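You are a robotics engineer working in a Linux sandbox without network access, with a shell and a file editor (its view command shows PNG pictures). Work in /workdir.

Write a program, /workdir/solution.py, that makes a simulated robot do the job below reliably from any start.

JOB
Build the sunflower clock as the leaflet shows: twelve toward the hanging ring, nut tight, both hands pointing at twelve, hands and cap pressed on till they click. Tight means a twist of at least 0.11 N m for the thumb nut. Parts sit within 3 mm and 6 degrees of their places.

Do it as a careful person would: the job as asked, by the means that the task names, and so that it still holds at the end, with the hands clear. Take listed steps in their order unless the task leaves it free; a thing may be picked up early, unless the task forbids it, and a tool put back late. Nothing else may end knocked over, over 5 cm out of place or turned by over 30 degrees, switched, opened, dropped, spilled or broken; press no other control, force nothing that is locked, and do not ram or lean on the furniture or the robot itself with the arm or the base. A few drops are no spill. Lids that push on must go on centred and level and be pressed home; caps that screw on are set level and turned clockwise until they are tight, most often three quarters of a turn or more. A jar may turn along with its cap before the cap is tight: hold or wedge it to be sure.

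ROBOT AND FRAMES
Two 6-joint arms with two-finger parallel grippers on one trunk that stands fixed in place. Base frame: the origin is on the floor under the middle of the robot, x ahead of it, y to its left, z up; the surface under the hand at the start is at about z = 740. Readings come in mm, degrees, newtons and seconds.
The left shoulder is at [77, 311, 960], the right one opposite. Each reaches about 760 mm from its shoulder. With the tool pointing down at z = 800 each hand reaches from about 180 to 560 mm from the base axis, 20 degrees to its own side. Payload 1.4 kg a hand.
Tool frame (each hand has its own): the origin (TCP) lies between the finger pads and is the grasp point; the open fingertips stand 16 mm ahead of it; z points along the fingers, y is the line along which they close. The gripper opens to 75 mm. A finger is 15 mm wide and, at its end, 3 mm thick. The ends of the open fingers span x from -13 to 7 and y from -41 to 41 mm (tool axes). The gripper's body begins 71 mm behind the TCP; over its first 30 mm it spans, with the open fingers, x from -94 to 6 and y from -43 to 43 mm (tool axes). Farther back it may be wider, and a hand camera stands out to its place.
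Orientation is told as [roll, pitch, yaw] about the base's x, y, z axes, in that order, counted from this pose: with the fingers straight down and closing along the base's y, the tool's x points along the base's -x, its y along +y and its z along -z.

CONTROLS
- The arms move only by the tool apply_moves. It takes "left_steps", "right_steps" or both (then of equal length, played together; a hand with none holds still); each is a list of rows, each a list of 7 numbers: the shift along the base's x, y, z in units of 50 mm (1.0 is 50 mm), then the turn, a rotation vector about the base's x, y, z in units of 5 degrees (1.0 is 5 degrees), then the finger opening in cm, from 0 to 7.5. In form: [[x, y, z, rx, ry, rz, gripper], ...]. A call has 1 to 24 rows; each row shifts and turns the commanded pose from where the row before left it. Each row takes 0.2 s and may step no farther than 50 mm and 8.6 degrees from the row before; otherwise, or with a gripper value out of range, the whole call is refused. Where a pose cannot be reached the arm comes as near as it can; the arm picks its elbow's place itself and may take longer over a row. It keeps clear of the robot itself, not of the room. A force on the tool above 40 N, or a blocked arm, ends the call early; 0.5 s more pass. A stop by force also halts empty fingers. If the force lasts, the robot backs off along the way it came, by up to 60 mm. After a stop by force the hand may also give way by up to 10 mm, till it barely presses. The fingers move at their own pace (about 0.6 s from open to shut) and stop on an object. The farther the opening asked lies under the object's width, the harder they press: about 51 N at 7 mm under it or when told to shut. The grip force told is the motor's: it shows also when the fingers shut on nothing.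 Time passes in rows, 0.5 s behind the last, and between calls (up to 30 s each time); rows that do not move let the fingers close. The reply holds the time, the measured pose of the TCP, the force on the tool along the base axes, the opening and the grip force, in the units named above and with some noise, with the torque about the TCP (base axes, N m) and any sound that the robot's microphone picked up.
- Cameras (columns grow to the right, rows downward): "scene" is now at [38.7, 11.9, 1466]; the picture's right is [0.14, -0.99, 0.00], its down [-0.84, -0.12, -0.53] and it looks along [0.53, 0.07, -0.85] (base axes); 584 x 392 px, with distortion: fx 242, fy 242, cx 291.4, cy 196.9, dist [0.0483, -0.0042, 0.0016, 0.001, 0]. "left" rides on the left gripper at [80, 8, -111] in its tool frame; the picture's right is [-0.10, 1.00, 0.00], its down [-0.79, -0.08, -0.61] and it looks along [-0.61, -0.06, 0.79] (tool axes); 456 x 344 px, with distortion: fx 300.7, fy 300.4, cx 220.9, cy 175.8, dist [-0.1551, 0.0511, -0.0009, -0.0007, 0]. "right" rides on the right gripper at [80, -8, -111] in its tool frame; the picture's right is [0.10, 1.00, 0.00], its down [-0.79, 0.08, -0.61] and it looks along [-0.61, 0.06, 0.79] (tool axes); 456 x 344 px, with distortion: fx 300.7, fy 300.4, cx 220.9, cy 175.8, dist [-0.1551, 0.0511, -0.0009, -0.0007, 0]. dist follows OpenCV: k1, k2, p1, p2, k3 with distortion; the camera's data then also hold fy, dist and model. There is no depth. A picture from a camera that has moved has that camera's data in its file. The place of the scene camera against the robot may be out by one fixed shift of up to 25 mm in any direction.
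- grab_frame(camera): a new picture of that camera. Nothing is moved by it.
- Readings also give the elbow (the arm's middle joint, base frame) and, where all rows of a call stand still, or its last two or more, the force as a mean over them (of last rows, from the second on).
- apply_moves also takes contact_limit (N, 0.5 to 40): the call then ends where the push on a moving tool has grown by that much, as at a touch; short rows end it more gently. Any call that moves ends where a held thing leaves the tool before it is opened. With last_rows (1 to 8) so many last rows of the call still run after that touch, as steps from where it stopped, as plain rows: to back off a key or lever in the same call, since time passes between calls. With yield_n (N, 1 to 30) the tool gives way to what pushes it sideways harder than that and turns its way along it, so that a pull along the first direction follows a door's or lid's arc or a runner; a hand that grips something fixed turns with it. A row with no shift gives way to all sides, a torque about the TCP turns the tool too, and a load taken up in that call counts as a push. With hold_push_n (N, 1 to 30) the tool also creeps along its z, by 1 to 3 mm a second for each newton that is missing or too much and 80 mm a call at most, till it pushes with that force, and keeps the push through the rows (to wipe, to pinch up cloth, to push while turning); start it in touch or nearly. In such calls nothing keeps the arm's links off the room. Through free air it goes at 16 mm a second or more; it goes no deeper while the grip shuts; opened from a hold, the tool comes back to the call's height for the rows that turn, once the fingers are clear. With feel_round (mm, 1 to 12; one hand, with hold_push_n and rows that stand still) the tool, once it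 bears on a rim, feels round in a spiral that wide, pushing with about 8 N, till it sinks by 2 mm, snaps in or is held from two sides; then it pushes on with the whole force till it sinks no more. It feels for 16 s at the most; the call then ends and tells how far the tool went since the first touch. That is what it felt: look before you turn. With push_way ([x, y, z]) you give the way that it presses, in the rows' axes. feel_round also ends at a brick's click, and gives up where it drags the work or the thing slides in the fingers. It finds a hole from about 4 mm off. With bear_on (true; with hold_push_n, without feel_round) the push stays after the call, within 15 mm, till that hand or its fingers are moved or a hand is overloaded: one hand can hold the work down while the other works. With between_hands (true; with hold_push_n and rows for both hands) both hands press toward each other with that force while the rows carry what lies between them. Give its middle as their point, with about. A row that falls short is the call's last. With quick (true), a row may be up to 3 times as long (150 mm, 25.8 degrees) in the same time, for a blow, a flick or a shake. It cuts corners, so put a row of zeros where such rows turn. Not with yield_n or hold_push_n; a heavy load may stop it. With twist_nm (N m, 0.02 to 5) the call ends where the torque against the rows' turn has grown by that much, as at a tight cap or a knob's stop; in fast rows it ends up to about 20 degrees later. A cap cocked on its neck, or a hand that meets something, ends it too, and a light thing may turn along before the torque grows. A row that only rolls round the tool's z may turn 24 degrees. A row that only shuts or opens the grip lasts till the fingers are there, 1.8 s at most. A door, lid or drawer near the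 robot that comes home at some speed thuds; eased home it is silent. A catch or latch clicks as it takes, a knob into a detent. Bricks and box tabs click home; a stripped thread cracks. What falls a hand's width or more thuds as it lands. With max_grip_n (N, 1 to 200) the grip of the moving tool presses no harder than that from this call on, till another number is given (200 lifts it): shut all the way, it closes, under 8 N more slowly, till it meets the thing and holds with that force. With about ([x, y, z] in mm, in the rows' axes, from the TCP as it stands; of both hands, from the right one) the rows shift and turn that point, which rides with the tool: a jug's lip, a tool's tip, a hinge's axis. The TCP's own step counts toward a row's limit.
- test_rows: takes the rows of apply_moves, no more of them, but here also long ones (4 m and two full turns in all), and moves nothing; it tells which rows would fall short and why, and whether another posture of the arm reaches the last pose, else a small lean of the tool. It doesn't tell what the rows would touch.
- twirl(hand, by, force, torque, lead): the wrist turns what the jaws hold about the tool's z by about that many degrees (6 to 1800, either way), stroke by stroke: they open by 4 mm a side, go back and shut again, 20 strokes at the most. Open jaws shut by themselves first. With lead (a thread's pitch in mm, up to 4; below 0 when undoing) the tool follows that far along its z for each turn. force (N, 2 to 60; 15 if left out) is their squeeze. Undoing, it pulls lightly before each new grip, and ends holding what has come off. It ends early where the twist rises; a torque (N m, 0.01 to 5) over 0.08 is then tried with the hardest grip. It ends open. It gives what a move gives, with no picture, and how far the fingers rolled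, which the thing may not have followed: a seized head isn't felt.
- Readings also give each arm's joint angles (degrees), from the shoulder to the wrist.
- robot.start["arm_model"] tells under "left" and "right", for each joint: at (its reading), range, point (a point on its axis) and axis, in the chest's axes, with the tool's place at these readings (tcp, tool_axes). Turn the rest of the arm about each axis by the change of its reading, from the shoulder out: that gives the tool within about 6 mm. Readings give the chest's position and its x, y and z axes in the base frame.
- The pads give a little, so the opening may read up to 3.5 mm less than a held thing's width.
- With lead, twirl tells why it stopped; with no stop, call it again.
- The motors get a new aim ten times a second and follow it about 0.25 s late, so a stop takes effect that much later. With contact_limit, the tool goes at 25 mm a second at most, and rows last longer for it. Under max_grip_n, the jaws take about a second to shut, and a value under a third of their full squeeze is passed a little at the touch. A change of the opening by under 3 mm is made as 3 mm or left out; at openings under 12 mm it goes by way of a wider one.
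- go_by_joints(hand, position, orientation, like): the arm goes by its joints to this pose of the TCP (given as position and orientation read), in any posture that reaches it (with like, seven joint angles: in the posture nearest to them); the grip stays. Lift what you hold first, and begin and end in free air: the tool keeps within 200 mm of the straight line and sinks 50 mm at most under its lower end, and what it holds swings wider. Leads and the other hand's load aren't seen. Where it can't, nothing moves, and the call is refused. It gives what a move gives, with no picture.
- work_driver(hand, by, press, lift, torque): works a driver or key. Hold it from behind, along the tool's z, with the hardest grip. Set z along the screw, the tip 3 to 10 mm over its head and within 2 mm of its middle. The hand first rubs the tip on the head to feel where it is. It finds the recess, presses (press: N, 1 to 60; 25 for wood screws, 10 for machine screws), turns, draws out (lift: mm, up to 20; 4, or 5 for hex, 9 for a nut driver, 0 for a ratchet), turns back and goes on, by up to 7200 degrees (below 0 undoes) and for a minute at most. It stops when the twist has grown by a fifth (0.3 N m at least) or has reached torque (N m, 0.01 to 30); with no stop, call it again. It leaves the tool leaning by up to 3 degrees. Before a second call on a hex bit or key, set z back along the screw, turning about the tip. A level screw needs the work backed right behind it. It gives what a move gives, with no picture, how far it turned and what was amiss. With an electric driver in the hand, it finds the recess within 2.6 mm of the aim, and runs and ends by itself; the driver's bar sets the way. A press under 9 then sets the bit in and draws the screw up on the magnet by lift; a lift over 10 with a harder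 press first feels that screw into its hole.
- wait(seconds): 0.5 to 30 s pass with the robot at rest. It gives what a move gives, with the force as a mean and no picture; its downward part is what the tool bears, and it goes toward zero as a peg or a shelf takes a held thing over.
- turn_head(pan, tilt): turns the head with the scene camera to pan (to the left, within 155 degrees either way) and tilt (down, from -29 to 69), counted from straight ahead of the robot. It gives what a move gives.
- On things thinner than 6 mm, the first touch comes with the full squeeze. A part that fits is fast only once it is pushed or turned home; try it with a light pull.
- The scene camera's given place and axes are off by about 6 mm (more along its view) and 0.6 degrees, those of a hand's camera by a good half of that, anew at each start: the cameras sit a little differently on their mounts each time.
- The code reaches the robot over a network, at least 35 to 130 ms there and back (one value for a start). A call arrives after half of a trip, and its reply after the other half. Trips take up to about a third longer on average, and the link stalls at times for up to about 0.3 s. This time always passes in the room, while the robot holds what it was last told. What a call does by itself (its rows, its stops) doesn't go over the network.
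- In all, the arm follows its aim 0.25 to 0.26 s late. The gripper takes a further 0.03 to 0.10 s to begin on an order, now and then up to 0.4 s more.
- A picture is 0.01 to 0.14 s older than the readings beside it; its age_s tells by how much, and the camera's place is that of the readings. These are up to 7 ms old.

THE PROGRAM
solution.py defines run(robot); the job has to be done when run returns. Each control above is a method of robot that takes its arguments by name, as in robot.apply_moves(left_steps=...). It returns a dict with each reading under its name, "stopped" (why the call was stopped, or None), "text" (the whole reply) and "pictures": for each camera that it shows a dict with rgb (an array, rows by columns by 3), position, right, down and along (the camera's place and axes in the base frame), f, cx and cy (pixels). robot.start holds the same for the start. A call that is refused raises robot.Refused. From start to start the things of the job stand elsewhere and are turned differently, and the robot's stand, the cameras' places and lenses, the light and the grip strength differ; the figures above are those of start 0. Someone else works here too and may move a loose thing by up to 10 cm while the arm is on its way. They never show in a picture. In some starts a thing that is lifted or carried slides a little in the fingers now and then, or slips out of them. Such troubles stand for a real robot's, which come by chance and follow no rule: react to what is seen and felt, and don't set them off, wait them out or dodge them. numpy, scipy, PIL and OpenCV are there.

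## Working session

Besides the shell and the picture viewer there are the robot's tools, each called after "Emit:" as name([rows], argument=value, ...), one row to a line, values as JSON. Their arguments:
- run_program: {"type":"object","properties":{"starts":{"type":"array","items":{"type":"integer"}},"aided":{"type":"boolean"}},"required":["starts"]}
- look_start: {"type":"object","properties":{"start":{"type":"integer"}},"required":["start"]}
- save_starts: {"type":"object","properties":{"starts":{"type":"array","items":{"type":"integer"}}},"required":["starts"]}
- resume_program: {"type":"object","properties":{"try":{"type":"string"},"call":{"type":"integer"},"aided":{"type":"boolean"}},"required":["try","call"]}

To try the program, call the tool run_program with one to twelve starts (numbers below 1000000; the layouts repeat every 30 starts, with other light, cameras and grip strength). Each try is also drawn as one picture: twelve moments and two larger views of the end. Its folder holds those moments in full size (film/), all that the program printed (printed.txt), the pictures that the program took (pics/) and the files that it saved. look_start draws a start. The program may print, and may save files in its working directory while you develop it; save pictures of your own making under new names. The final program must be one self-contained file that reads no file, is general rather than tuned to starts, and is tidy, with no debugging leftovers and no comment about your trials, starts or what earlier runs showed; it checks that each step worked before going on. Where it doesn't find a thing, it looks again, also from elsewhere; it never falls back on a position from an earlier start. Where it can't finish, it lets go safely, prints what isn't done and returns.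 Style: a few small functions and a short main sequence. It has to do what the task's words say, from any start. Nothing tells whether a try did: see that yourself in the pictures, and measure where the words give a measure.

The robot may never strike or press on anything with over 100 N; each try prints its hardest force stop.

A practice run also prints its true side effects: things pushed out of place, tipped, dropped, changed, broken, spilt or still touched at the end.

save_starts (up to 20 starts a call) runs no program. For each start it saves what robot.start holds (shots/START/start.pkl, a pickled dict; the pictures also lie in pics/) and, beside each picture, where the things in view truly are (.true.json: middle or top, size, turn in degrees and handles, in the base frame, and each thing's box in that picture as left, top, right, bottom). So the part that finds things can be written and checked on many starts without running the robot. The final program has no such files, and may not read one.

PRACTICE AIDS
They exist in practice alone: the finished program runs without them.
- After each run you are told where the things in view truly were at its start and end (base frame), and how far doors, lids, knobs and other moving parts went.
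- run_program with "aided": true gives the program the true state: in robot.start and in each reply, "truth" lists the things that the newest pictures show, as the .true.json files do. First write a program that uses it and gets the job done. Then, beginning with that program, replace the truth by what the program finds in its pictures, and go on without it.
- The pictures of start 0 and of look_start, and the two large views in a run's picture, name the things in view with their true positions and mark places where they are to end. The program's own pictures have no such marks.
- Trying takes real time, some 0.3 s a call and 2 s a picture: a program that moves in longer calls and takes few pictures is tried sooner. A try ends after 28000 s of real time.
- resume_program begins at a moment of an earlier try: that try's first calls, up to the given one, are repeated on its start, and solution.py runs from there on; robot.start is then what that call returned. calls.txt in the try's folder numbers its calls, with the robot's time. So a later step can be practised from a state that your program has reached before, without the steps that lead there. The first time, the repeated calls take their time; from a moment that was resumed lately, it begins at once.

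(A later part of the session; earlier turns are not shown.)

```bash
cd /workdir/runs; for s in 152 153 155 157 158 159 164; do echo "== $s $(grep FAULTS 046_start$s/say.txt | cut -c1-200 | grep -o "'slots.*")"; awk '/\] tuck_in_petals/{f=1} /\] tighten_nut/{f=0} f' 046_start$s/say.txt | grep "seated False\|MISSED\|\] shift\|located\|-> \|seated True petal \[ *[12]\.[0-9]" | cut -c1-150; done
```

```text
== 152 'slots': [7, 1], 'face': True}
[1051 1371s]   seated False petal [ 3.2  0.1 -0.2  0.1  0.9 -0.1] share 0.94 TRUE [2.7 0.8 0. ] yaw 0 tilt 0
[1051 1371s]   seated False petal [ 2.5  0.5  0.8 -0.2 -0.3  0.6] share 0.88 TRUE [3.4 0.4 0. ] yaw 0 tilt 0
[1056 1381s]   seated False petal [3.7 0.1 0.4 0.9 0.7 0.5] share 0.92 TRUE [2.7 0.8 0. ] yaw 0 tilt 0
[1056 1381s]   seated False petal [ 2.8 -0.1  0.3  0.  -0.1  0.3] share 1.0 TRUE [3.4 0.4 0. ] yaw 0 tilt 0
[1056 1381s] shift  petal[470.4 128.4 772.3  69.5] [466.8 119.  772.4  69.5]
[1061 1392s]   located petal[471.1 130.4 772.9  69.6] tilt 1.68 true [470.0, 132.0, 778.0] 70.0 tilt 0
[1061 1392s]   -> set L tool[ 473.9  139.   789.6 -110.6] lean 11 to[466.8 119.  772.4  69.5]
[1079 1415s]   seated True petal [ 1.5 -0.1 -0.1 -1.2  0.7 -0.4] share 0.98 TRUE [-1.2 -0.8  0. ] yaw -0 tilt 0
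[1079 1415s]   seated False petal [ 2.9  0.3  1.  -0.2 -0.2  1. ] share 0.85 TRUE [3.4 0.4 0. ] yaw 0 tilt 0
[1084 1425s]   seated False petal [ 3.3 -0.1  0.4  0.  -0.   0.5] share 1.0 TRUE [3.4 0.4 0. ] yaw 0 tilt 0
[1084 1425s] shift  petal[521.2  17.1 772.4 -21. ] [511.9  20.7 772.4 -21. ]
[1089 1436s]   located petal[522.5  15.3 773.5 -20.5] tilt 0.52 true [523.0, 19.0, 778.0] -20.0 tilt 0
[1089 1436s]   -> set L tool[525.5  14.1 790.6 -20.7] lean 24 to[511.9  20.7 772.4 -21. ]
[1108 1461s]   seated True petal [ 1.2  0.  -0.2 -1.   0.3 -0.4] share 0.98 TRUE [-0.5 -0.8  0. ] yaw -0 tilt 0
== 153 'slots': [7, 6], 'face': False}
[717 764s]   seated False petal [ 4.1 -0.2  0.3 -1.   0.5 -0.5] share 1.0 TRUE [ 3.3 -0.7  0. ] yaw -0 tilt 0
[717 764s]   seated False petal [ 2.  -0.1  0.7 -0.2  0.  -0. ] share 0.88 TRUE [ 1.9 -1.2  0. ] yaw -0 tilt 0
[722 774s]   seated False petal [ 3.3 -0.8  0.3 -0.2 -0.2 -0.6] share 0.93 TRUE [ 3.3 -0.7  0. ] yaw -0 tilt 0
[722 774s]   seated False petal [ 2.3 -0.3  0.2 -0.7 -0.3  0.3] share 1.0 TRUE [ 1.9 -1.2  0. ] yaw -0 tilt 0
[722 774s] shift  petal[485.2 -24.8 772.9 -64.6] [480.9 -15.8 772.9 -64.6]
[727 784s]   located petal[485.3 -34.1 772.6 -65.7] tilt 0.99 true [484.0, -31.0, 778.0] -66.0 tilt 0
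[732 796s]   located petal[482.8 -28.3 772.1 -65.3] tilt 1.56 true [484.0, -31.0, 778.0] -66.0 tilt 0
[732 796s]   -> set R tool[491.4 -47.  788.6 -66. ] lean 16 to[480.9 -15.8 772.9 -64.6]
[755 826s]   seated True petal [ 1.7 -0.5  0.5  0.2 -0.1 -0.4] share 0.88 TRUE [ 1.1 -0.7  0. ] yaw -0 tilt 0
== 155 'slots': [7, 1], 'face': True}
[924 1053s]   seated True petal [ 1.3 -0.3 -0.   1.1  0.5  0.4] share 1.0 TRUE [0.2 1.2 0. ] yaw 0 tilt 0
[924 1053s]   seated False petal [ 3.2  0.3  0.1  0.5 -0.2  0.5] share 0.99 TRUE [3.3 2.1 0. ] yaw 0 tilt 0
[924 1053s]   seated True petal [ 1.1  0.7 -0.2 -1.   0.3 -0.2] share 1.0 TRUE [-0.8  0.1  0. ] yaw 0 tilt 0
[924 1053s]   seated False petal [ 2.3  0.7  0.4  0.3 -0.6  0.7] share 0.88 TRUE [2.2 1.  0. ] yaw 2 tilt 0
[929 1063s]   seated False petal [ 3.1  0.1  0.5 -0.1 -0.   0.2] share 0.91 TRUE [3.3 2.1 0. ] yaw 0 tilt 0
[929 1063s]   seated False petal [ 2.4 -0.   0.3 -0.1 -0.6  0.7] share 1.0 TRUE [2.2 1.  0. ] yaw 2 tilt 0
[929 1063s] shift  petal[475.8 127.2 773.1  70.4] [472.4 117.8 773.1  70.4]
[934 1074s]   located petal[477.1 129.4 772.6  70.4] tilt 0.97 true [476.0, 129.0, 778.0] 70.0 tilt 0
[934 1074s]   -> set L tool[ 480.2  137.9  789.3 -109.6] lean 11 to[472.4 117.8 773.1  70.4]
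[951 1096s]   seated True petal [ 1.1 -0.  -0.   1.   0.3  0.2] share 1.0 TRUE [0.2 1.2 0. ] yaw 0 tilt 0
[951 1096s]   seated True petal [ 1.2  0.6 -0.3 -1.1  0.4  0.2] share 1.0 TRUE [-0.8  0.1  0. ] yaw 0 tilt 0
[951 1096s]   seated False petal [ 2.4  0.6  0.4 -0.1 -0.2  0.8] share 0.93 TRUE [2.2 1.  0. ] yaw 0 tilt 0
[956 1105s]   seated False petal [ 2.6  0.3  0.3 -0.7 -0.2  0.4] share 1.0 TRUE [2.2 1.  0. ] yaw 0 tilt 0
[956 1105s] shift  petal[529.2  17.  772.6 -20.1] [519.8  20.4 772.6 -20.1]
[961 1116s]   located petal[530.6  15.3 773.4 -19.2] tilt 0.68 true [529.0, 16.0, 778.0] -20.0 tilt 0
[961 1116s]   -> set L tool[533.6  14.2 790.6 -19.3] lean 25 to[519.8  20.4 772.6 -20.1]
[979 1139s]   seated True petal [ 1.2  0.8 -0.3 -0.9  0.5  0.1] share 1.0 TRUE [-0.8  0.1  0. ] yaw 0 tilt 0
== 157 'slots': [7, 2], 'face': True}
[844 988s]   seated True petal [ 1.6  0.4  0.1 -0.6  0.7 -0.7] share 1.0 TRUE [-0.6 -0.4  0. ] yaw -2 tilt 0
[844 988s]   seated False petal [ 3.6  0.3  1.  -0.1 -0.4  0.6] share 0.87 TRUE [ 4.3 -0.6  0. ] yaw -0 tilt 0
[844 988s]   seated True petal [ 1.2  0.9  0.1 -0.3 -0.3 -0. ] share 0.89 TRUE [1.6 0.4 0. ] yaw 0 tilt 0
[844 988s]   seated False petal [ 3.7 -0.2 -0.2  0.7  1.2 -0.5] share 0.94 TRUE [ 3.7 -1.3  0. ] yaw -0 tilt 0
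[849 997s]   seated False petal [ 4.  -0.6  0.4 -0.3 -0.4  0.7] share 1.0 TRUE [ 4.3 -0.6  0. ] yaw -0 tilt 0
[849 997s]   seated False petal [ 3.1  0.1  0.4  0.1 -0.6  0. ] share 0.98 TRUE [ 3.7 -1.3  0. ] yaw -0 tilt 0
[849 997s] shift  petal[526.5  17.4 772.3 -19.2] [517.   20.6 772.3 -19.2]
[854 1008s]   located petal[531.9  13.7 773.9 -19.4] tilt 0.59 true [528.0, 14.0, 778.0] -20.0 tilt 0
[854 1008s]   -> move L tool[517.9  18.4 791.  -19.6] lean 24 to[550.  227.2 749.    0. ]
[854 1008s]   MISSED in shift the petal is out of reach
== 158 'slots': [0, 3], 'face': True}
[998 1164s]   seated False petal [ 3.8  0.1  0.3  1.1 -0.2 -0. ] share 0.97 TRUE [ 3.3 -0.   0. ] yaw 0 tilt 0
[998 1164s]   seated True petal [ 1.3 -0.1  0.4  0.6 -0.3 -0.5] share 0.94 TRUE [0.9 0.3 0. ] yaw -0 tilt 0
[1003 1174s]   seated False petal [ 3.6 -0.1  0.3 -0.1  0.3  0.5] share 1.0 TRUE [ 3.3 -0.   0. ] yaw 0 tilt 0
[1003 1174s] shift  petal[525.3  80.8 772.6  23.9] [516.1  76.8 772.6  23.9]
[1008 1184s]   located petal[528.   81.7 773.7  24.1] tilt 0.48 true [527.0, 82.0, 778.0] 24.0 tilt 0
[1008 1184s]   -> set L tool[533.   83.8 790.7  23.9] lean 16 to[516.1  76.8 772.6  23.9]
[1026 1209s]   seated True petal [ 1.1 -0.3  0.5  0.4 -0.1 -0.3] share 0.95 TRUE [0.9 0.3 0. ] yaw -0 tilt 0
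[1026 1209s]   seated True petal [ 1.2  0.6 -0.3 -1.7  1.2  0.4] share 0.97 TRUE [-1.4 -0.4  0. ] yaw 0 tilt 0
== 159 'slots': [0, 3], 'face': False}
[694 821s]   seated True petal [ 1.1  0.9 -0.2 -0.8  0.   0.3] share 1.0 TRUE [-0.6 -0.4  0. ] yaw -0 tilt 0
[694 821s]   seated False petal [ 3.3  0.4  0.3  0.3  0.2 -0.6] share 1.0 TRUE [ 2.5 -0.   0. ] yaw -0 tilt 0
[694 821s]   seated False petal [ 3.   0.  -0.3 -0.3  0.2  0.3] share 0.92 TRUE [ 4.4 -0.8  0. ] yaw -0 tilt 0
[699 831s]   seated False petal [ 2.8 -0.3  0.7 -0.1  0.2 -0.5] share 0.95 TRUE [ 2.5 -0.   0. ] yaw -0 tilt 0
[699 831s]   seated False petal [ 3.5 -0.2  0.1  1.1  0.2  0.4] share 0.93 TRUE [ 4.4 -0.8  0. ] yaw -0 tilt 0
[699 831s] shift  petal[522.6  83.3 772.2  25.1] [513.6  79.  772.2  25.1]
[704 842s]   located petal[525.8  84.8 773.7  25.1] tilt 1.12 true [524.0, 84.0, 778.0] 25.0 tilt 0
[704 842s]   -> set L tool[531.   86.8 790.7  24.8] lean 16 to[513.6  79.  772.2  25.1]
[720 864s]   seated True petal [ 1.3  1.  -0.2 -0.9  0.3  0.4] share 1.0 TRUE [-0.1  0.5  0. ] yaw -0 tilt 0
[720 864s]   seated True petal [1.3 0.2 0.1 0.2 0.1 0.7] share 0.96 TRUE [0.8 0.3 0. ] yaw 0 tilt 0
[720 864s]   seated False petal [ 2.8 -0.1 -0.3 -0.6  0.5  0.3] share 0.99 TRUE [ 3.5 -1.2  0. ] yaw -0 tilt 0
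[725 874s]   seated False petal [ 3.3 -0.1  0.2  1.  -0.2  0.5] share 0.99 TRUE [ 3.5 -1.2  0. ] yaw -0 tilt 0
[725 874s] shift  petal[366.1  75.9 772.  160.1] [375.5  72.4 772.  160.1]
[730 884s]   located petal[362.1  75.8 773.2 160.1] tilt 0.34 true [361.0, 77.0, 778.0] 160.0 tilt 0
[730 884s]   -> set L tool[353.8  78.7 790.  -19.9] lean 10 to[375.5  72.4 772.  160.1]
== 164 'slots': [7, 2], 'face': True}
[1090 1296s]   seated False petal [ 3.6 -0.8  1.2 -1.8  3.  -0.4] share 0.74 TRUE [ 4.1 -0.4  0. ] yaw -0 tilt 0
[1090 1296s]   seated False petal [ 1.9 -0.6  0.3 -0.8  1.9  2.2] share 0.76 TRUE [ 1.3 -0.9  0. ] yaw -0 tilt 0
[1090 1296s]   seated False petal [ 1.9  0.9  0.2  0.3 -0.3  1.6] share 0.83 TRUE [1.4 1.6 0. ] yaw 2 tilt 0
[1095 1307s]   seated False petal [ 3.6  0.   0.3  0.1 -0.   0.1] share 1.0 TRUE [ 4.1 -0.4  0. ] yaw -0 tilt 0
[1095 1307s]   seated True petal [ 1.1 -1.1 -0.6  1.   0.3 -0.6] share 1.0 TRUE [ 1.3 -0.9  0. ] yaw -0 tilt 0
[1095 1307s]   seated True petal [ 1.6  0.5  0.2 -0.3 -0.4  0.6] share 1.0 TRUE [1.4 1.6 0. ] yaw 2 tilt 0
[1095 1307s] shift  petal[403.8 120.7 771.8 115.5] [408.1 111.7 771.9 115.5]
[1100 1316s]   located petal[400.8 126.  777.4 115.4] tilt 3.49 true [400.0, 125.0, 778.0] 115.0 tilt 0
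[1100 1316s]   -> set L tool[397.4 134.9 793.8 -64.2] lean 13 to[408.1 111.7 771.9 115.5]
[1118 1338s]   seated True petal [ 1.2  0.1 -0.   0.1 -0.1 -0.2] share 0.83 TRUE [1.2 0.8 0. ] yaw -0 tilt 0
[1118 1338s]   seated False petal [2.1 1.  0.4 0.4 0.2 2. ] share 0.88 TRUE [1.2 0.7 0. ] yaw 2 tilt 0
[1123 1349s]   seated False petal [ 1.8  0.8  0.3 -0.5 -0.2  0.9] share 1.0 TRUE [1.2 0.7 0. ] yaw 2 tilt 0
[1123 1349s] shift  petal[522.   13.3 772.6 -20.4] [512.6  16.8 772.5 -20.4]
[1128 1359s]   located petal[522.3  14.3 773.4 -18.5] tilt 0.57 true [520.0, 16.0, 778.0] -19.0 tilt 0
[1128 1359s]   -> set L tool[525.3  13.3 790.6 -18.5] lean 25 to[512.6  16.8 772.5 -20.4]
[1150 1386s]   seated True petal [ 1.3 -0.1 -0.7  0.2 -0.8 -0.3] share 0.78 TRUE [ 1.5 -0.1  0. ] yaw -0 tilt 0
```

```bash
cd /workdir; ls dev dev/src 2>/dev/null; ls runs | tail -30; wc -l src/* dev/src/* 2>/dev/null
```

```text
dev:
an1.py
build.py
cal1.py
cal2.py
cal3.py
cal4.py
cal5.py
capsee.py
capsee2.py
clockcal.pkl
crop.py
dq.py
drags.py
drift.py
e1.py
e10.py
e11.py
e12.py
e13.py
e14.py
e15.py
e16.py
e2.py
e3.py
e4.py
e5.py
e6.py
e7.py
e8.py
e9.py
ed.py
em.py
ends.py
facecal.pkl
facefit.py
fit0.py
fits.py
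glare.py
hi.sh
holdz.py
kin.py
kin0.py
lib.py
mock.py
mont.py
nutz.py
pecks.py
push_sim.py
pushes.py
ring.py
say.sh
shim.py
slid.py
slid2.py
slid3.py
st.py
starterr.pkl
stiff.py
t1.py
t2.py
t3.py
traces.py
track.py
track2.py
truecam.py
ts.py
ts2.py
tsurvey.py
twists.py
util.py
verify.py
040_start130
040_start131
040_start134
040_start135
040_start138
040_start139
041_start140
041_start141
041_start142
041_start143
041_start144
041_start145
041_start146
041_start147
041_start148
041_start149
041_start151
041_start154
042_start107
043_start107
044_start107
045_start107
046_start152
046_start153
046_start155
046_start156
046_start157
046_start158
046_start159
046_start164
  135 src/a_geometry.py
  117 src/b_shapes.py
  276 src/c_vision.py
  202 src/d_arm.py
  435 src/e_bench.py
  430 src/f_steps.py
 1595 total
```

```bash
cd /workdir; grep -n "not caught\|out of reach\|Missed\|missed" runs/046_start156/say.txt | head -30; wc -l runs/046_start156/say.txt
```

```text
429:[573 643s]   MISSED in pick the petal was not caught
436:[580 652s]   MISSED in close_in the petal is out of reach
454:[620 722s]   MISSED in close_in the petal is out of reach
473:[661 798s]   MISSED in close_in the petal is out of reach
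492:[704 881s]   MISSED in close_in the petal is out of reach
501:[715 905s]   MISSED in close_in the petal is out of reach
519:[755 977s]   MISSED in close_in the petal is out of reach
538:[797 1055s]   MISSED in close_in the petal is out of reach
540 runs/046_start156/say.txt
```

```bash
cd /workdir; sed -n 380,460p runs/046_start156/say.txt | cut -c1-220
```

```text
[507 591s]   hold [-5.  -0.4 17.4] d [ 0.1 -0.1  0.1 -0.   0.1 -0. ] share 0.96 at [359.9  80.  798.3 157.3] tilt 0.99 true [360.0, 82.0, 804.0] 157.0 tilt 1
[507 591s]   clock [442.9  49.5 772.    0.6] d [ 0.2  1.3 -1.5  0.   0.2  0.5] tilt 0.09 share 0.86 true [456.0, 50.0, 794.0] -90.0 tilt 0
[507 591s]   errors [ 0.2 -0.   0.2 -0.3  0.6 -4.7 -0.8  0.2 -1.7] clock [442.8  49.5 772.2   0.6] tilt 0.06
[507 591s]   located clock back[442.8  49.5 772.2   0.6] tilt 0.06 true [456.0, 50.0, 794.0] -90.0 tilt 0
[508 592s] insert  L [-78.5  32.5   0.  157.5] ((7.35 0.60) (2.50 0.60)) [-37.   0.   0.]
[510 593s]      edge [ 4.77 -0.37 -4.83] 0.0 z 9.53 sh 0.92 lag [ 0.   1.  -0.1 -0.9  1.   0.6] F [-2.1  1.9  1.6]
[512 595s]      edge [ 1.13  0.52 -2.  ] 0.0 z 6.48 sh 0.9 lag [ 0.1  0.9 -0.  -1.2  0.9  0.5] F [-3.1  3.1  2.2]
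[514 596s]      edge [ 0.76 -1.13  0.  ] 0.0 z 7.06 sh 0.85 lag [ 0.   1.  -0.1 -1.1 -0.5  0.5] F [-1.5  2.4  2. ]
[516 598s]      edge [-0.85 -0.04  0.  ] -0.0 z 6.89 sh 0.86 lag [-0.1  0.9 -0.   0.5 -0.6  0.5] F [-1.3  1.5  0.7]
[518 599s]      edge [-0.84  0.03  0.  ] -0.0 z 6.87 sh 0.86 lag [-0.   0.9 -0.   0.6 -0.7  0.5] F [-0.8  1.4  0.7]
[520 600s]      edge [-0.76  0.05  0.  ] -0.0 z 6.48 sh 0.86 lag [-0.1  0.9  0.   0.5 -0.9  0.5] F [-2.8  3.2  1.4]
[522 601s]      edge [ 0.38 -0.74  0.  ] -0.0 z 6.46 sh 0.85 lag [-0.   0.9 -0.  -0.8 -0.9  0.4] F [-1.1  0.7  1.2]
[524 602s]      edge [ 0.54 -0.47  0.  ] -0.0 z 6.69 sh 0.85 lag [-0.1  0.9 -0.1 -0.7 -0.7  0.4] F [-0.5  0.5  0.9]
[526 604s]      edge [ 0.09  0.64 -2.  ] -0.0 z 6.33 sh 0.87 lag [-0.1  1.2  0.  -0.8  0.6  0.4] F [-2.4  2.3  2. ]
[528 605s]      edge [ 0.08  0.75 -2.  ] -0.0 z 2.77 sh 0.86 lag [-0.   0.9 -0.  -1.   0.8  0.4] F [-1.4  1.7  1.4]
[529 605s]   lower -> True
[530 606s]      edge [ 1.45 -0.11  0.  ] 0.0 z 3.31 sh 0.84 lag [-0.   1.  -0.1 -1.1  0.8  0.4] F [-1.5  1.7  0.8]
[532 608s]      edge [ 0.15 -0.23 -2.  ] -0.0 z 2.1 sh 0.81 lag [-0.   1.1 -0.1 -1.2  0.7  0.4] F [-3.   2.   1.6]
[534 609s]      edge [ 0.1 -0.2 -2. ] -0.0 z 0.48 sh 0.78 lag [-0.1  1.1  0.  -0.8  0.6  0.4] F [-0.8  1.8  2.1]
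[536 610s]      edge [-1.5  1.   0. ] -0.0 z 0.46 sh 0.82 lag [-0.   1.1 -0.   0.8  0.6  0.4] F [-1.4  1.4  1.5]
[538 612s]      edge [-1.5   0.95  0.  ] -0.0 z -0.1 sh 0.8 lag [-0.   1.1  0.   0.9  0.6  0.4] F [-2.9  2.6  2.2]
[540 613s]      edge [-0.53  0.23 -2.  ] -0.0 z -0.15 sh 0.77 lag [-0.   1.4  0.  -0.7  0.6  0.4] F [-2.6  2.5  3.5]
[542 614s]      edge [-0.53  0.25 -2.  ] -0.0 z -0.25 sh 0.77 lag [-0.1  1.7  0.  -0.8  0.5  0.4] F [-3.8  2.8  3.7]
[544 615s]      edge [-0.52  0.24 -2.  ] -0.0 z -0.34 sh 0.77 lag [-0.1  2.   0.  -0.9  0.5  0.4] F [-3.   2.1  6.4]
[546 617s]      edge [-0.61  0.28  0.  ] -0.0 z -0.4 sh 0.75 lag [-0.1  2.   0.   0.5  0.5  0.4] F [-3.4  2.1  4.6]
[548 618s]      edge [-0.6  0.3  0. ] -0.0 z -0.39 sh 0.76 lag [-0.   2.  -0.   0.7  0.4  0.4] F [-1.9  2.3  6.2]
[550 619s]      edge [-0.63  0.32  0.  ] -0.0 z -0.53 sh 0.75 lag [-0.1  1.9  0.   0.8  0.4  0.4] F [-3.2  2.5  4.6]
[552 620s]      edge [-0.64  0.44 -2.  ] -0.0 z -0.6 sh 0.78 lag [-0.   2.2  0.  -0.7  0.4  0.4] F [-5.3  4.7  6.5]
[554 622s]      edge [-0.67  0.39 -2.  ] -0.0 z -0.59 sh 0.78 lag [-0.   2.5 -0.  -0.7  0.4  0.4] F [-4.   2.7  7.1]
[555 622s]   lower -> False
[555 622s] mount  L [-78.5  32.5   0.  157.5]
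[558 625s]   clock [442.3  47.  774.4   0.4] d [ 0.8 -0.3  2.3 -0.4 -0.3 -0. ] tilt 0.27 share 0.88 true [456.0, 50.0, 794.0] -90.0 tilt 0
[558 625s]   seated True petal [-0.5  0.3  0.3 -0.4 -0.1 -0. ] share 1.0 TRUE [-0.7  0.3  0. ] yaw 0 tilt 0
[558 625s] set_petal 
[558 625s] centre_clock 
[558 625s] fetch  petal[ 711.9  311.2  747.3 -161.1] [ 363.9   14.   774.4 -157.1]
[561 630s]   located petal[ 710.2  306.1  749.3 -161. ] tilt 0.82 true [712.0, 305.0, 754.0] -162.0 tilt 0
[561 630s]   -> move L tool[683.1 296.5 765.5  18.4] lean 40 to[550.  277.8 749.  180. ]
[561 630s] lift  petal[ 710.2  306.1  749.3 -161. ] L [ 683.1  296.5  765.5 -161.6]
[563 633s]   sight petal[ 710.5  304.8  749.3 -161.1] 1.0
[564 634s]      edge [ -1.19  -3.69 -18.55] 0.0 z -15.26 sh 1.0 lag [-0.   1.3  0.1 -1.6 -0.9 -0.8] F [-6.   0.7  1.8]
[565 635s]      edge [-1.76 -1.29  0.  ] 0.0 z -15.72 sh 1.0 lag [-0.   1.2 -0.   1.  -0.8 -0.8] F [-5.4  0.3  0.7]
[566 636s]      edge [-1.69  0.03  0.  ] 0.0 z -15.95 sh 1.0 lag [-0.   1.2  0.   1.4 -0.7 -0.8] F [0.4 0.3 1.4]
[567 637s]      edge [-1.38 -0.04  0.  ] 0.0 z -16.15 sh 1.0 lag [ 0.   1.2 -0.   1.4 -0.7 -0.8] F [0.5 0.2 1.2]
[568 638s]      edge [-1.27 -0.04  0.  ] 0.0 z -16.36 sh 1.0 lag [-0.   1.2 -0.   1.3 -0.7 -0.8] F [ 0.  -0.1  0.8]
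[569 639s]      edge [ 0  0 -5] 0.0 z -20.91 sh 1.0 lag [ 0.   1.4 -0.  -1.5 -0.7 -0.8] F [-8.4  0.5  1.7]
[570 640s]      edge [ 0  0 -5] 0.0 z -21.77 sh 1.0 lag [ 0.1  1.8  0.  -1.7 -0.8 -0.8] F [-11.8   0.8   3.5]
[571 641s]      edge [ 0  0 -5] 0.0 z -22.03 sh 1.0 lag [-0.   2.2  0.1 -1.9 -0.8 -0.7] F [-9.2 -0.1  3.4]
[572 642s]      edge [ 0  0 -5] 0.0 z -22.28 sh 1.0 lag [ 0.   2.5  0.3 -2.  -0.8 -0.7] F [-13.4   0.8   7.1]
[573 643s]   MISSED in pick the petal was not caught
[573 643s] free_hand  L
[575 646s] free_hand  R
[577 649s] set_petal 
[577 649s] centre_clock 
[577 649s] fetch  petal[ 710.5  304.8  749.3 -161.1] [ 363.9   14.   774.4 -157.1]
[580 652s]   located petal[827.5 320.4 739.9 150. ] tilt 0.21 true [827.0, 318.0, 745.0] 150.0 tilt 0
[580 652s]   MISSED in close_in the petal is out of reach
[580 652s] free_hand  L
[582 658s] free_hand  R
[584 660s] gather 
[587 664s] survey missing ['petal'] tray [552.8   8.3 749.    0.3] clock [442.3  47.  774.4   0.4] face[ 630.4 -231.7  749.4    0.7] hour hand[ 445.4 -328.6  748.4   -2.4] minute hand[ 557.6 -353.3  748.7    0.5] cap[249
[590 670s] survey missing ['petal'] tray [552.8   8.3 749.    0.3] clock [442.3  47.  774.4   0.4] face[ 630.4 -231.7  749.4    0.7] hour hand[ 445.4 -328.6  748.4   -2.4] minute hand[ 557.6 -353.3  748.7    0.5] cap[249
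[593 675s] survey missing ['petal'] tray [552.8   8.3 749.    0.3] clock [442.3  47.  774.4   0.4] face[ 630.4 -231.7  749.4    0.7] hour hand[ 445.4 -328.6  748.4   -2.4] minute hand[ 557.6 -353.3  748.7    0.5] cap[249
[596 679s] survey missing ['petal'] tray [552.8   8.3 749.    0.3] clock [442.3  47.  774.4   0.4] face[ 630.4 -231.7  749.4    0.7] hour hand[ 445.4 -328.6  748.4   -2.4] minute hand[ 557.6 -353.3  748.7    0.5] cap[249
[601 689s] survey missing ['petal'] tray [552.8   8.3 749.    0.3] clock [442.3  47.  774.4   0.4] face[ 630.4 -231.7  749.4    0.7] hour hand[ 445.4 -328.6  748.4   -2.4] minute hand[ 557.6 -353.3  748.7    0.5] cap[249
[604 693s] survey missing ['petal'] tray [552.8   8.3 749.    0.3] clock [442.3  47.  774.4   0.4] face[ 630.4 -231.7  749.4    0.7] hour hand[ 445.4 -328.6  748.4   -2.4] minute hand[ 557.6 -353.3  748.7    0.5] cap[249
[607 698s] survey missing ['petal'] tray [552.8   8.3 749.    0.3] clock [442.3  47.  774.4   0.4] face[ 630.4 -231.7  749.4    0.7] hour hand[ 445.4 -328.6  748.4   -2.4] minute hand[ 557.6 -353.3  748.7    0.5] cap[249
[612 706s] survey missing ['petal'] tray [552.8   8.3 749.    0.3] clock [442.3  47.  774.4   0.4] face[ 630.4 -231.7  749.4    0.7] hour hand[ 445.4 -328.6  748.4   -2.4] minute hand[ 557.6 -353.3  748.7    0.5] cap[249
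[617 717s] survey missing ['petal'] tray [552.8   8.3 749.    0.3] clock [442.3  47.  774.4   0.4] face[ 630.4 -231.7  749.4    0.7] hour hand[ 445.4 -328.6  748.4   -2.4] minute hand[ 557.6 -353.3  748.7    0.5] cap[249
[617 717s] set_petal 
[617 717s] centre_clock 
[617 717s] gather 
[620 722s] survey missing [] tray [552.9   8.3 749.    0.3] clock [442.3  47.  774.4   0.4] face[ 630.4 -231.7  749.4    0.7] hour hand[ 445.4 -328.6  748.4   -2.4] minute hand[ 557.6 -353.3  748.7    0.5] cap[249.3 159.
[620 722s] fetch  petal[815.4 322.  743.9 148.3] [ 363.9   14.   774.4 -157.1]
[620 722s]   MISSED in close_in the petal is out of reach
[620 722s] free_hand  L
[622 728s] free_hand  R
[624 730s] gather 
[625 730s] survey missing ['petal'] tray [552.8   8.3 749.    0.3] clock [442.3  47.  774.4   0.4] face[ 630.4 -231.7  749.4    0.7] hour hand[ 445.4 -328.6  748.4   -2.4] minute hand[ 557.6 -353.3  748.7    0.5] cap[249
[628 736s] survey missing ['petal'] tray [552.8   8.3 749.    0.3] clock [442.3  47.  774.4   0.4] face[ 630.4 -231.7  749.4    0.7] hour hand[ 445.4 -328.6  748.4   -2.4] minute hand[ 557.6 -353.3  748.7    0.5] cap[249
[631 741s] survey missing ['petal'] tray [552.8   8.3 749.    0.3] clock [442.3  47.  774.4   0.4] face[ 630.4 -231.7  749.4    0.7] hour hand[ 445.4 -328.6  748.4   -2.4] minute hand[ 557.6 -353.3  748.7    0.5] cap[249
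```

```bash
cd /workdir; cat src/e_bench.py
```

```text
# ---------------------------------------------------------------- knowing where things are

LOOSE = FACE, PETAL, HOUR, MINUTE, CAP, NUT
ASKEW = 40, 40, 30, 8, 8, 10  # how far a thing may seem out of place before an arm's errors are known


class Thing:
    def __init__(self, part, pose):
        self.part, self.pose = part, pose


class Relief:
    """The heights of what stands on the table, each widened a little, or much."""

    def __init__(self, things):
        heights = np.full((900, 500), TABLE, np.float32)
        solids = [carry(pose, points) for shape, pose in things for _, points in shape.solids]
        for points in sorted(solids, key=lambda points: points[:, 2].max()):
            cv2.fillConvexPoly(heights, cv2.convexHull(np.int32(points[:, :2] / 2 + (0.5, 450.5))), points[:, 2].max())
        self.maps = {wide: cv2.dilate(heights, np.ones((wide + 1,) * 2)) for wide in (2, 12)}

    def under(self, points, wide=2):
        x, y = np.clip(points[:, :2] / 2 + (0.5, 450.5), 0, (499, 899)).astype(int).T
        return self.maps[wide][y, x]

    def resting(self, part, pose):
        """The height at which a part would lie at a place, and how far its pose may differ from that."""
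        rim = carry(pose, part.shape.marks[::4, :3])
        heights = self.under(np.vstack([rim + shift for shift in box((-4, 4), (-4, 4), [0])]))
        low, high = np.percentile(np.where(heights > CRUISE, TABLE, heights), (0, 95))
        if part is BACK:
            return STAR, (5, 5, 2, 0.5, 0.5, 10)
        return (low + high) / 2, (5, 5, 3, 0.7, 0.7, 10) if high - low < 1 else (5, 5, 5, 8, 8, 10)


class Bench:
    """The arms, and what is known of the things on the table."""

    def __init__(self, robot):
        self.robot, self.arms = robot, [Arm(robot, side) for side in SIDES]
        self.tray, self.clock = None, Thing(BACK, None)
        self.loose, self.mounted = [], []  # mounted things have their poses in the clock's axes
        self.gone = []  # things that were not where they seemed to be
        self.way, self.failed_ways = None, []  # the last way of gripping that was planned, and those that went wrong
        self.scene_shift, self.state = np.zeros(3), None
        self.doubt = np.diag(np.square([0.4, 0.7, 0.7, 4, 2.5, 2.5, 3, 3, 4] * 2 + [30] * 3))  # see learn_errors

    def things(self, but=None):
        """The (shape, pose) pairs of the parts."""
        held = {arm.held: arm.pose @ arm.hold for arm in self.arms if arm.held}
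        parts = [(thing, held.get(thing, thing.pose)) for thing in (self.clock, *self.loose)]
        parts += [(thing, self.clock.pose @ thing.pose) for thing in self.mounted]
        return [(thing.part.shape, pose) for thing, pose in parts if thing is not but]

    def relief(self, but=None):
        return Relief([(TRAY, self.tray), (ROUND_TRAY, self.tray), (STAND, np.eye(4)), *self.things(but)])

    def missing(self, part):
        return (8 if part is PETAL else 1) - sum(thing.part.name == part.name for thing in self.loose + self.mounted)

    def find(self, part):
        """The loose things of a kind."""
        for _ in range(2):
            if found := [thing for thing in self.loose if thing.part.name == part.name]:
                return found
            self.gather()
        raise Missed(f"the {part.name} was not found")

    def give_up(self, thing, why):
        """Forgets a thing, so that it will be searched for anew."""
        if thing in self.loose:
            self.loose.remove(thing)
            self.gone.append(thing)
        raise Missed(f"the {thing.part.name} {why}")

    def is_on(self, part):
        return sum(thing.part is part for thing in self.mounted) == (8 if part is PETAL else 1)

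    @property
    def work_spot(self):
        """A place on the board where both hands reach the pin, and the left one the farthest slots."""
        return np.array([self.tray[0, 3] - 113, 45, STAR])

    def nearest_arm(self, thing):
        return min(self.arms, key=lambda arm: norm(thing.pose[:3, 3] - shoulder(arm.side)))

    def use(self, arm):
        for other in self.arms:
            if other is not arm:
                other.park()

    def spot_clock(self, view, middle, half, step, slack):
        """Searches a picture for the clock, by its face once that is on, else by its hub."""
        part, seat = (FACE, FACE_SEAT) if self.is_on(FACE) else (BACK, np.eye(4))
        height = STAR + seat[2, 3]
        found = spot(view, part, np.r_[middle[:2], height], half, step, 1, lambda _: (height, slack))
        if not found:
            raise Missed("the clock was not seen")
        return found[0].pose @ inv(seat), found[0].score

    def overview(self):
        """A picture of the whole table, and the middle and half the size of what is to be searched in it."""
        self.use(None)
        picture = self.robot.grab_frame(camera="scene")["pictures"]["scene"]
        view = View(picture, white_balance(picture), frame(self.scene_shift) @ camera_pose(picture))
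        _, guess = next(search(view, TRAY, "grey", range(-12, 13, 3), np.array([550, 50, BOARD]), (330, 700), 8))
        tray, share = fit(view, TRAY, guess, (40, 40, 15, 0.2, 0.2, 1), (20, 12, 8, 5, 3, 2, 2))
        if share < 0.35:
            raise Missed("the board was not seen")
        self.tray = level(tray, BOARD)
        view.pose = self.tray @ inv(tray) @ view.pose
        return view, carry(self.tray, (-65, 0, 0)), (320, 570), 2.5

    def find_clock(self):
        """Looks for the clock and its hanging ring with the head."""
        view, *field = self.overview()
        clock, score = self.spot_clock(view, *field, (5, 5, 2, 0.1, 0.1, 10))
        if score < 0.3:
            raise Missed("the clock was not seen")
        self.clock.pose = toward_ring(view, clock if self.clock.pose is None else turned_like(clock, self.clock.pose))

    def survey(self, view, *field, on_top=False):
        """Searches a picture for the parts whose places aren't known, between the other things or on top of them."""
        own = [*view.things, (ROUND_TRAY, self.tray)]
        for part in filter(self.missing, LOOSE):
            view.things = own + [thing for thing in self.things() if not on_top or thing[0] is part.shape]
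            resting = functools.partial(self.relief().resting, part)
            for seen in spot(view, part, *field, self.missing(part) + 2, resting):
                known = [thing.pose for thing in self.gone + self.loose if thing.part.name == part.name]
                if seen.score > 0.4 and self.missing(part) and all(apart(seen.pose, pose) > 20 for pose in known):
                    self.loose.append(Thing(seen.part, seen.pose))

    def gather(self):
        """Looks for missing parts with the head, then with the hands from all round, and last on the clock."""
        self.survey(*self.overview())
        for arm, swing in itertools.product(self.arms, (-40, -5, 25)):
            if any(map(self.missing, LOOSE)):
                base = frame(shoulder(arm.side), swing * SIDES[arm.side])
                self.use(arm)
                arm.travel(base @ frame((300, 0, 0)) @ FLIP)
                self.survey(arm.look(), carry(base, (470, 0, BOARD - base[2, 3])), (330, 330), 1.8)
        for arm in self.arms:
            if any(map(self.missing, LOOSE)):
                self.face_clock(arm, 70, 930, 0, -5)
                self.survey(arm.look(), carry(self.clock.pose, (0, 0, 10)), (160, 160), 1.5, on_top=True)
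        self.gone = []

    def face_clock(self, arm, back, height, turn, pitch):
        """Brings a hand to where its camera sees the clock."""
        place = self.clock.pose[:3, 3]
        self.use(arm)
        arm.opening = 75
        arm.travel(frame((*place[:2], height), bearing(place - shoulder(arm.side)) + turn)
                   @ frame((-back, 0, 0), pitch=pitch) @ FLIP)

    def calibrate(self):
        """Finds the arms' errors from views of the clock, and then the scene camera's."""
        self.robot.turn_head(pan=5, tilt=58)
        self.find_clock()
        for arm in self.arms:
            arm.find_fingers()
            for stand in ((260, 990, 0, -15), (150, 930, 40, -14), (90, 890, 0, -20), (150, 900, -40, -26)):
                self.face_clock(arm, *stand)
                self.sight_clock(arm, ASKEW)
                self.learn_errors(arm, moved=False)
        true = self.clock.pose
        self.find_clock()
        self.scene_shift[:2] += (true - self.clock.pose)[:2, 3]
        self.find_clock()
        self.gather()

    def sight_clock(self, arm, slack=(10, 10, 5, 0.7, 0.7, 10)):
        """Looks where the clock is, and searches round that place if it isn't there."""
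        view, last = arm.look(), self.clock.pose
        own = view.things

        def match(guess, *reaches):
            self.clock.pose = guess
            view.things = own + self.things(but=self.clock)
            return fit(view, BACK_SHAPE, guess, slack, *reaches)

        pose, share = match(last)
        if share < 0.65:
            view.things = own
            found = self.spot_clock(view, last[:3, 3], (250, 250), 2, slack)[0]
            if not self.is_on(FACE):
                found = turned_like(found, last)
            guesses = [found] + [swung(last, view.eye, found[:3, 3]) @ frame(yaw=yaw) for yaw in (0, -10, 10)]
            pose, share = max([(pose, share), *map(match, guesses[:4 if slack is ASKEW else 1])], key=second)
        if self.is_on(FACE):  # little of the back shows, so the face's rim has to lead the way to the pin
            self.clock.pose = pose
            view.things = own + [thing for thing in self.things() if thing[0] is not FACE_SHAPE]
            face = fit(view, FACE_SHAPE, pose @ FACE_SEAT, (*slack[:5], 0.1))[0]
            pose, share = match(face @ inv(FACE_SEAT), (4, 3, 2, 2))
        self.clock.pose = pose if share > 0.5 else last
        if share <= 0.5:
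            raise Missed("the clock is not where it was")

    def read_dial(self, arm):
        """Tells by the numerals how the clock is turned."""
        face, match = toward_twelve(arm.look(self.things()[1:]), self.clock.pose @ FACE_SEAT)
        if match < 0.3:
            raise Missed("the numerals were not seen")
        self.clock.pose = turned_like(self.clock.pose, face)

    def learn_errors(self, arm, moved=True):
        """The clock, as just seen, lies level at a known height; a Kalman filter draws the arms' errors from that."""
        seen, own = inv(arm.pose) @ self.clock.pose, np.arange(9) + 9 * self.arms.index(arm)

        def miss(x):
            return gap(frame((x[18], x[19], STAR), x[20]), arm.pose_at(arm.joints, x[own]) @ seen)

        if self.state is None or moved:
            self.state = np.r_[self.arms[0].errors, self.arms[1].errors, self.clock.pose[:2, 3],
                               heading(self.clock.pose)]
        slopes = rates(miss, self.state)
        for moved in (moved, True):
            doubt = self.doubt + np.diag(np.square([0.05] * 18 + [50.0 * moved] * 3))
            weights = inv(slopes @ doubt @ slopes.T + np.diag(np.square([1.5] * 3 + [0.3] * 3)))
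            if miss(self.state) @ weights @ miss(self.state) < 40:
                break
        gain, before = doubt @ slopes.T @ weights, self.state
        for _ in range(3):
            self.state = before - gain @ (miss(self.state) - slopes @ (self.state - before))
        self.doubt = doubt - gain @ slopes @ doubt
        self.arms[0].errors, self.arms[1].errors = self.state[:9], self.state[9:18]
        self.clock.pose = arm.pose @ seen

    def sight_hold(self, arm, slack=(1, 0.5, 1, 0.5, 1, 1)):
        """Looks how the held part sits in the hand, where it may slide and turn between the pads."""
        pose, share = fit_round(arm.look(self.things(but=arm.held)), arm.held.part.shape, arm.pose @ arm.hold, slack,
                                inv(arm.hold) @ frame(TIP - (0, 0, 5)))
        if share < 0.22:
            raise Missed(f"the {arm.held.part.name} is not in the hand")
        arm.hold = inv(arm.pose) @ pose

    def sight(self, arm, thing):
        """Makes sure of a thing's pose from close by."""
        if thing is self.clock:
            return self.sight_clock(arm)
        pose, share = fit_round(arm.look(self.things(but=thing)), thing.part.shape, thing.pose, (4, 4, 2, 0.7, 0.7, 3))
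        if share < 0.5:
            raise Missed(f"the {thing.part.name} is not where it was")
        thing.pose = pose

    def locate(self, arm, thing):
        """Looks closely for a thing round its last place."""
        if thing is self.clock:
            self.sight_clock(arm)
            if self.is_on(FACE):
                self.read_dial(arm)
            return self.learn_errors(arm)
        view, part = arm.look(self.things(but=thing)), thing.part if thing.part.upright else CAP
        resting = functools.partial(self.relief(but=thing).resting, part)
        found = spot(view, part, thing.pose[:3, 3], (130, 130), 1.5, 3, resting)
        for reaches in (4, 3, 2, 2), (12, 8, 5, 3, 2):
            found.append(closer_look(view, part, thing.pose, resting(thing.pose)[1], reaches))
        seen = max(found, key=lambda seen: seen.score - apart(seen.pose, thing.pose) / 300)
        if seen.score < 0.5:
            self.give_up(thing, "is not where it was")
        thing.pose, thing.part = seen.pose, seen.part


# ---------------------------------------------------------------- choosing grips

ROOM = 7  # between an open finger and the part
PITCHES = (-10, 3, -16, -24, -33, -40, 16, 28, 37)
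BODY = np.vstack([box(range(-94, 11, 20), range(-48, 49, 16), [-68]), box((-85, -5), (-40, 40), (-160, -240)),
                  box((58, 80, 102), (-30, -10, 10, 30), (-89, -133))])  # points on the palm, the wrist and the camera
Plan = namedtuple("Plan", "arm tool target kind")


def grip(part, turn, pitch, along=0):
    """The tool's pose in a part's axes, with the fingertips' lowest edge at the part's hold, or along from it."""
    return frame(part.hold + np.array([along, 0, abs(pitch) * 0.07]), turn, pitch) @ FLIP @ frame(-TIP)


def strain(relief, arm, tool, opening, rise=0):
    """How awkward a tool pose is; infinite if it, or a rise above it, is out of reach or something is in the way."""
    top = raised(tool, rise)
    if norm(tool[:3, 3] - shoulder(arm.side)) > 790 or (margin := joint_margin(q := joints_for(arm.side, top))) < 0:
        return np.inf
    if (margin := min(margin, joint_margin(arm.joints_at(top)))) < 0:
        return np.inf
    tips, body = carry(tool, fingers(opening).marks[::5, :3]), carry(tool, BODY)
    sunk = (relief.under(tips) - tips[:, 2]).max()
    if sunk > 6 or (relief.under(body, 12) - body[:, 2]).max() > -6:
        return np.inf
    return 10 / (margin + 3) + max(sunk, 0) / 3 + abs(tilt(tool @ FLIP) - 10) / 15 + abs(q[5]) / 300


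def holds(relief, part, poses, ways, rise=0):
    """For each (arm, turn, pitch, along) that can hold a part at one of some poses: the least strain, and the pose."""
    best = {}
    for way in ways:
        tool = grip(part, *way[1:])
        costs = [strain(relief, way[0], pose @ tool, part.width + 2 * ROOM, rise) for pose in poses]
        if min(costs, default=np.inf) < np.inf:
            best[way] = min(costs), poses[np.argmin(costs)]
    return best


def alike(part, pose):
    """The poses of a part that can't be told from one pose."""
    return [pose @ frame(yaw=yaw) for yaw in (ALL_ROUND if len(part.turns) == 1 else [0])]


def spare_places(bench, relief, thing):
    """Free, flat places for a thing, clear of the clock's way to the work spot; the nearest come first."""
    radius = thing.part.shape.radius
    way = np.linspace(bench.clock.pose[:2, 3], bench.work_spot[:2], 8)
    disc = lathe(*[(r, 0) for r in np.linspace(3, max(radius + 6, 35), 6)], sides=30)
    places = []
    for place in box(range(250, 600, 15), bench.tray[1, 3] + np.arange(-450, 451, 15), [0]):
        heights = relief.under(place + disc)
        if np.ptp(heights) < 1 and heights[0] < BOARD + 1 and norm(way - place[:2], axis=1).min() > 155 + radius:
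            places.append(place + (0, 0, heights[0]))

    def awkward(place):
        return norm(place - thing.pose[:3, 3]) / 3 + max(60, min(abs(norm(place - shoulder(s)) - 480) for s in SIDES))

    chosen = []
    for place in sorted(places, key=awkward):
        if all(norm(place - other) > 50 for other in chosen):
            chosen.append(place)
    return chosen


def plan(bench, thing, goal, aside=False):
    """How to take a thing to its goal, or else to a place from which it can be taken there."""
    part, relief = thing.part, bench.relief(but=thing)
    stances = itertools.product(part.turns, PITCHES) if part.upright else ((180, -34), (180, -22), (0, 45))
    ways = [(arm, *stance) for stance in stances for arm in bench.arms]
    takes = holds(relief, part, alike(part, thing.pose), ways)
    if part is PETAL and not takes:
        takes = holds(relief, part, [thing.pose], [(*way, along) for way in ways for along in (12, -18, -46)])
    if part.upright:
        ways = [way for way in ways if abs(way[2]) < part.lean]
        sets = holds(relief, part, alike(part, goal), ways, part.entries[0][0] + 5)
    else:
        place = spare_places(bench, relief, thing)[0] + (0, 0, 8)
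        sets = holds(relief, part, [frame(place, yaw, -75) @ frame((0, 0, -7)) for yaw in ALL_ROUND], ways)

    def best(first, then):
        costs = [(way, first[way][0] + then[way][0] + bench.failed_ways.count(way)) for way in first if way in then]
        return min(costs, key=second, default=(None, 50))

    if not sets and not aside:
        raise Missed(f"the place for the {part.name} is out of reach")
    way, target = best(takes, sets)[0], None
    if way and not aside and tilt(thing.pose) < 6:
        target = sets[way][1]
    elif takes and part is not BACK:
        least = np.inf
        for rank, place in enumerate(spare_places(bench, relief, thing)):
            for yaw in range(0, 360, 30) if len(part.turns) > 1 else [0]:
                there = holds(relief, part, alike(part, frame(place, yaw)), {**takes, **sets})
                (one, cost), more = best(takes, there), best(there, sets)[1]
                if one and cost + more + rank / 8 < least:
                    way, target, least = one, there[one][1], cost + more + rank / 8
            if least < 3 + rank:
                break
    if target is None:
        return plan_drag(bench, thing)
    thing.pose, bench.way = takes[way][1], way
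    return Plan(way[0], thing.pose @ grip(part, *way[1:]), target, "set" if apart(target, goal) < 1 else "move")


def shove(shape, tips, way):
    """Yields, for every 20 mm that each of some fingertips goes one way, the pose it has shoved a flat shape into.

    The tips and the way are complex numbers in the shape's axes.
    """
    rim, places, turns = shape.marks[:, :2] @ (1, 1j), 0 * tips, 0 * tips.real
    for length in range(2, 162, 2):
        spins = np.exp(1j * turns)
        own = (tips + length * way - places) / spins
        near = rim[abs(own[:, None] - rim).argmin(1)]
        normal = np.exp(1j * np.angle(near - own))
        push = normal * np.exp(1j * np.clip(np.angle(way / spins / normal), -0.4, 0.4))
        turn = (near.conj() * push).imag / (0.7 * rim.var())
        amount = np.maximum(4 - abs(near - own), 0) / ((push + 1j * turn * near) / normal).real
        places, turns = places + amount * push * spins, turns + amount * turn
        if length % 20 == 0:
            yield length, [frame((z.real, z.imag, 0), np.degrees(angle)) for z, angle in zip(places, turns)]


def lanes(arm, thing, relief):
    """Ways to shove a thing, the best first: the cost, a frame at the thing's rim with x along the way, how far."""
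    marks, flat = thing.part.shape.marks[:, :3], level(thing.pose, 0)
    rim = carry(thing.pose, marks)
    floor = BOARD if np.percentile((rim - marks)[:, 2], 75) > (TABLE + BOARD) / 2 else TABLE
    handle, base = (-20 * (thing.part is PETAL), 0, 0), lathe((25, 0), sides=8)

    def awkward(pose):
        far = norm((carry(pose, handle) - shoulder(arm.side))[:2]) - 470
        return (max(far, 290 - pose[0, 3], 0) + 40 * (relief.under(carry(pose, base)).min() < floor)
                + 30 * (relief.under(carry(pose, marks[::4]), 12).max() > floor))

    found = []
    for yaw in range(0, 360, 15):
        lane, cost = frame((*flat[:2, 3], floor), yaw), 0
        x, y, _ = carry(inv(lane), rim).T
        tips = np.array([x[abs(y - aside) < 5].min() - 5 + 1j * aside for aside in np.arange(y.min(), y.max(), 4)])
        way = np.exp(1j * np.radians(yaw - heading(flat)))
        for length, moves in shove(thing.part.shape, tips * way, way):
            cost += 1 + 4 * max(relief.under(rim + length * lane[:3, 0]).max() - floor, 0)
            ends = np.convolve([awkward(flat @ move) for move in (np.eye(4), *moves, np.eye(4))], [1 / 3] * 3, "valid")
            found += [(cost + end, lane @ frame((tip.real, tip.imag, 0)), length)
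                      for end, tip, move in zip(ends, tips, moves) if norm(move[:2, 3]) > 20]
    return sorted(found, key=itemgetter(0))


def plan_drag(bench, thing):
    """How to shove a thing that can't be gripped to a better place, with the shut fingers' tips behind it."""
    arm, relief = bench.nearest_arm(thing), bench.relief(but=thing)

    @functools.cache
    def poke(turn, *point):
        tools = [frame(point, bearing(point - shoulder(arm.side)), pitch) @ frame(yaw=turn) @ FLIP @ frame(-TIP)
                 for pitch in (37, 25, 0, -15, -25, -33, -40, -46, -51, -55)]
        return min(((tool, strain(relief, arm, tool, 0)) for tool in tools), key=second)

    best, least = None, np.inf
    for (cost, lane, length), room, turn in itertools.product(lanes(arm, thing, relief), (14, 8, 3), (0, 90, -90)):
        own = cost / 12 + 6 / room
        if own < least:
            start, first = poke(turn, *carry(lane, (-room, 0, 0)))
            if own + first < least:
                end, then = poke(turn, *carry(lane, (length, 0, 0)))
                if own + first + then / 4 < least:
                    best, least = Plan(arm, start, end, "drag"), own + first + then / 4
    return best or bench.give_up(thing, "is out of reach")
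```

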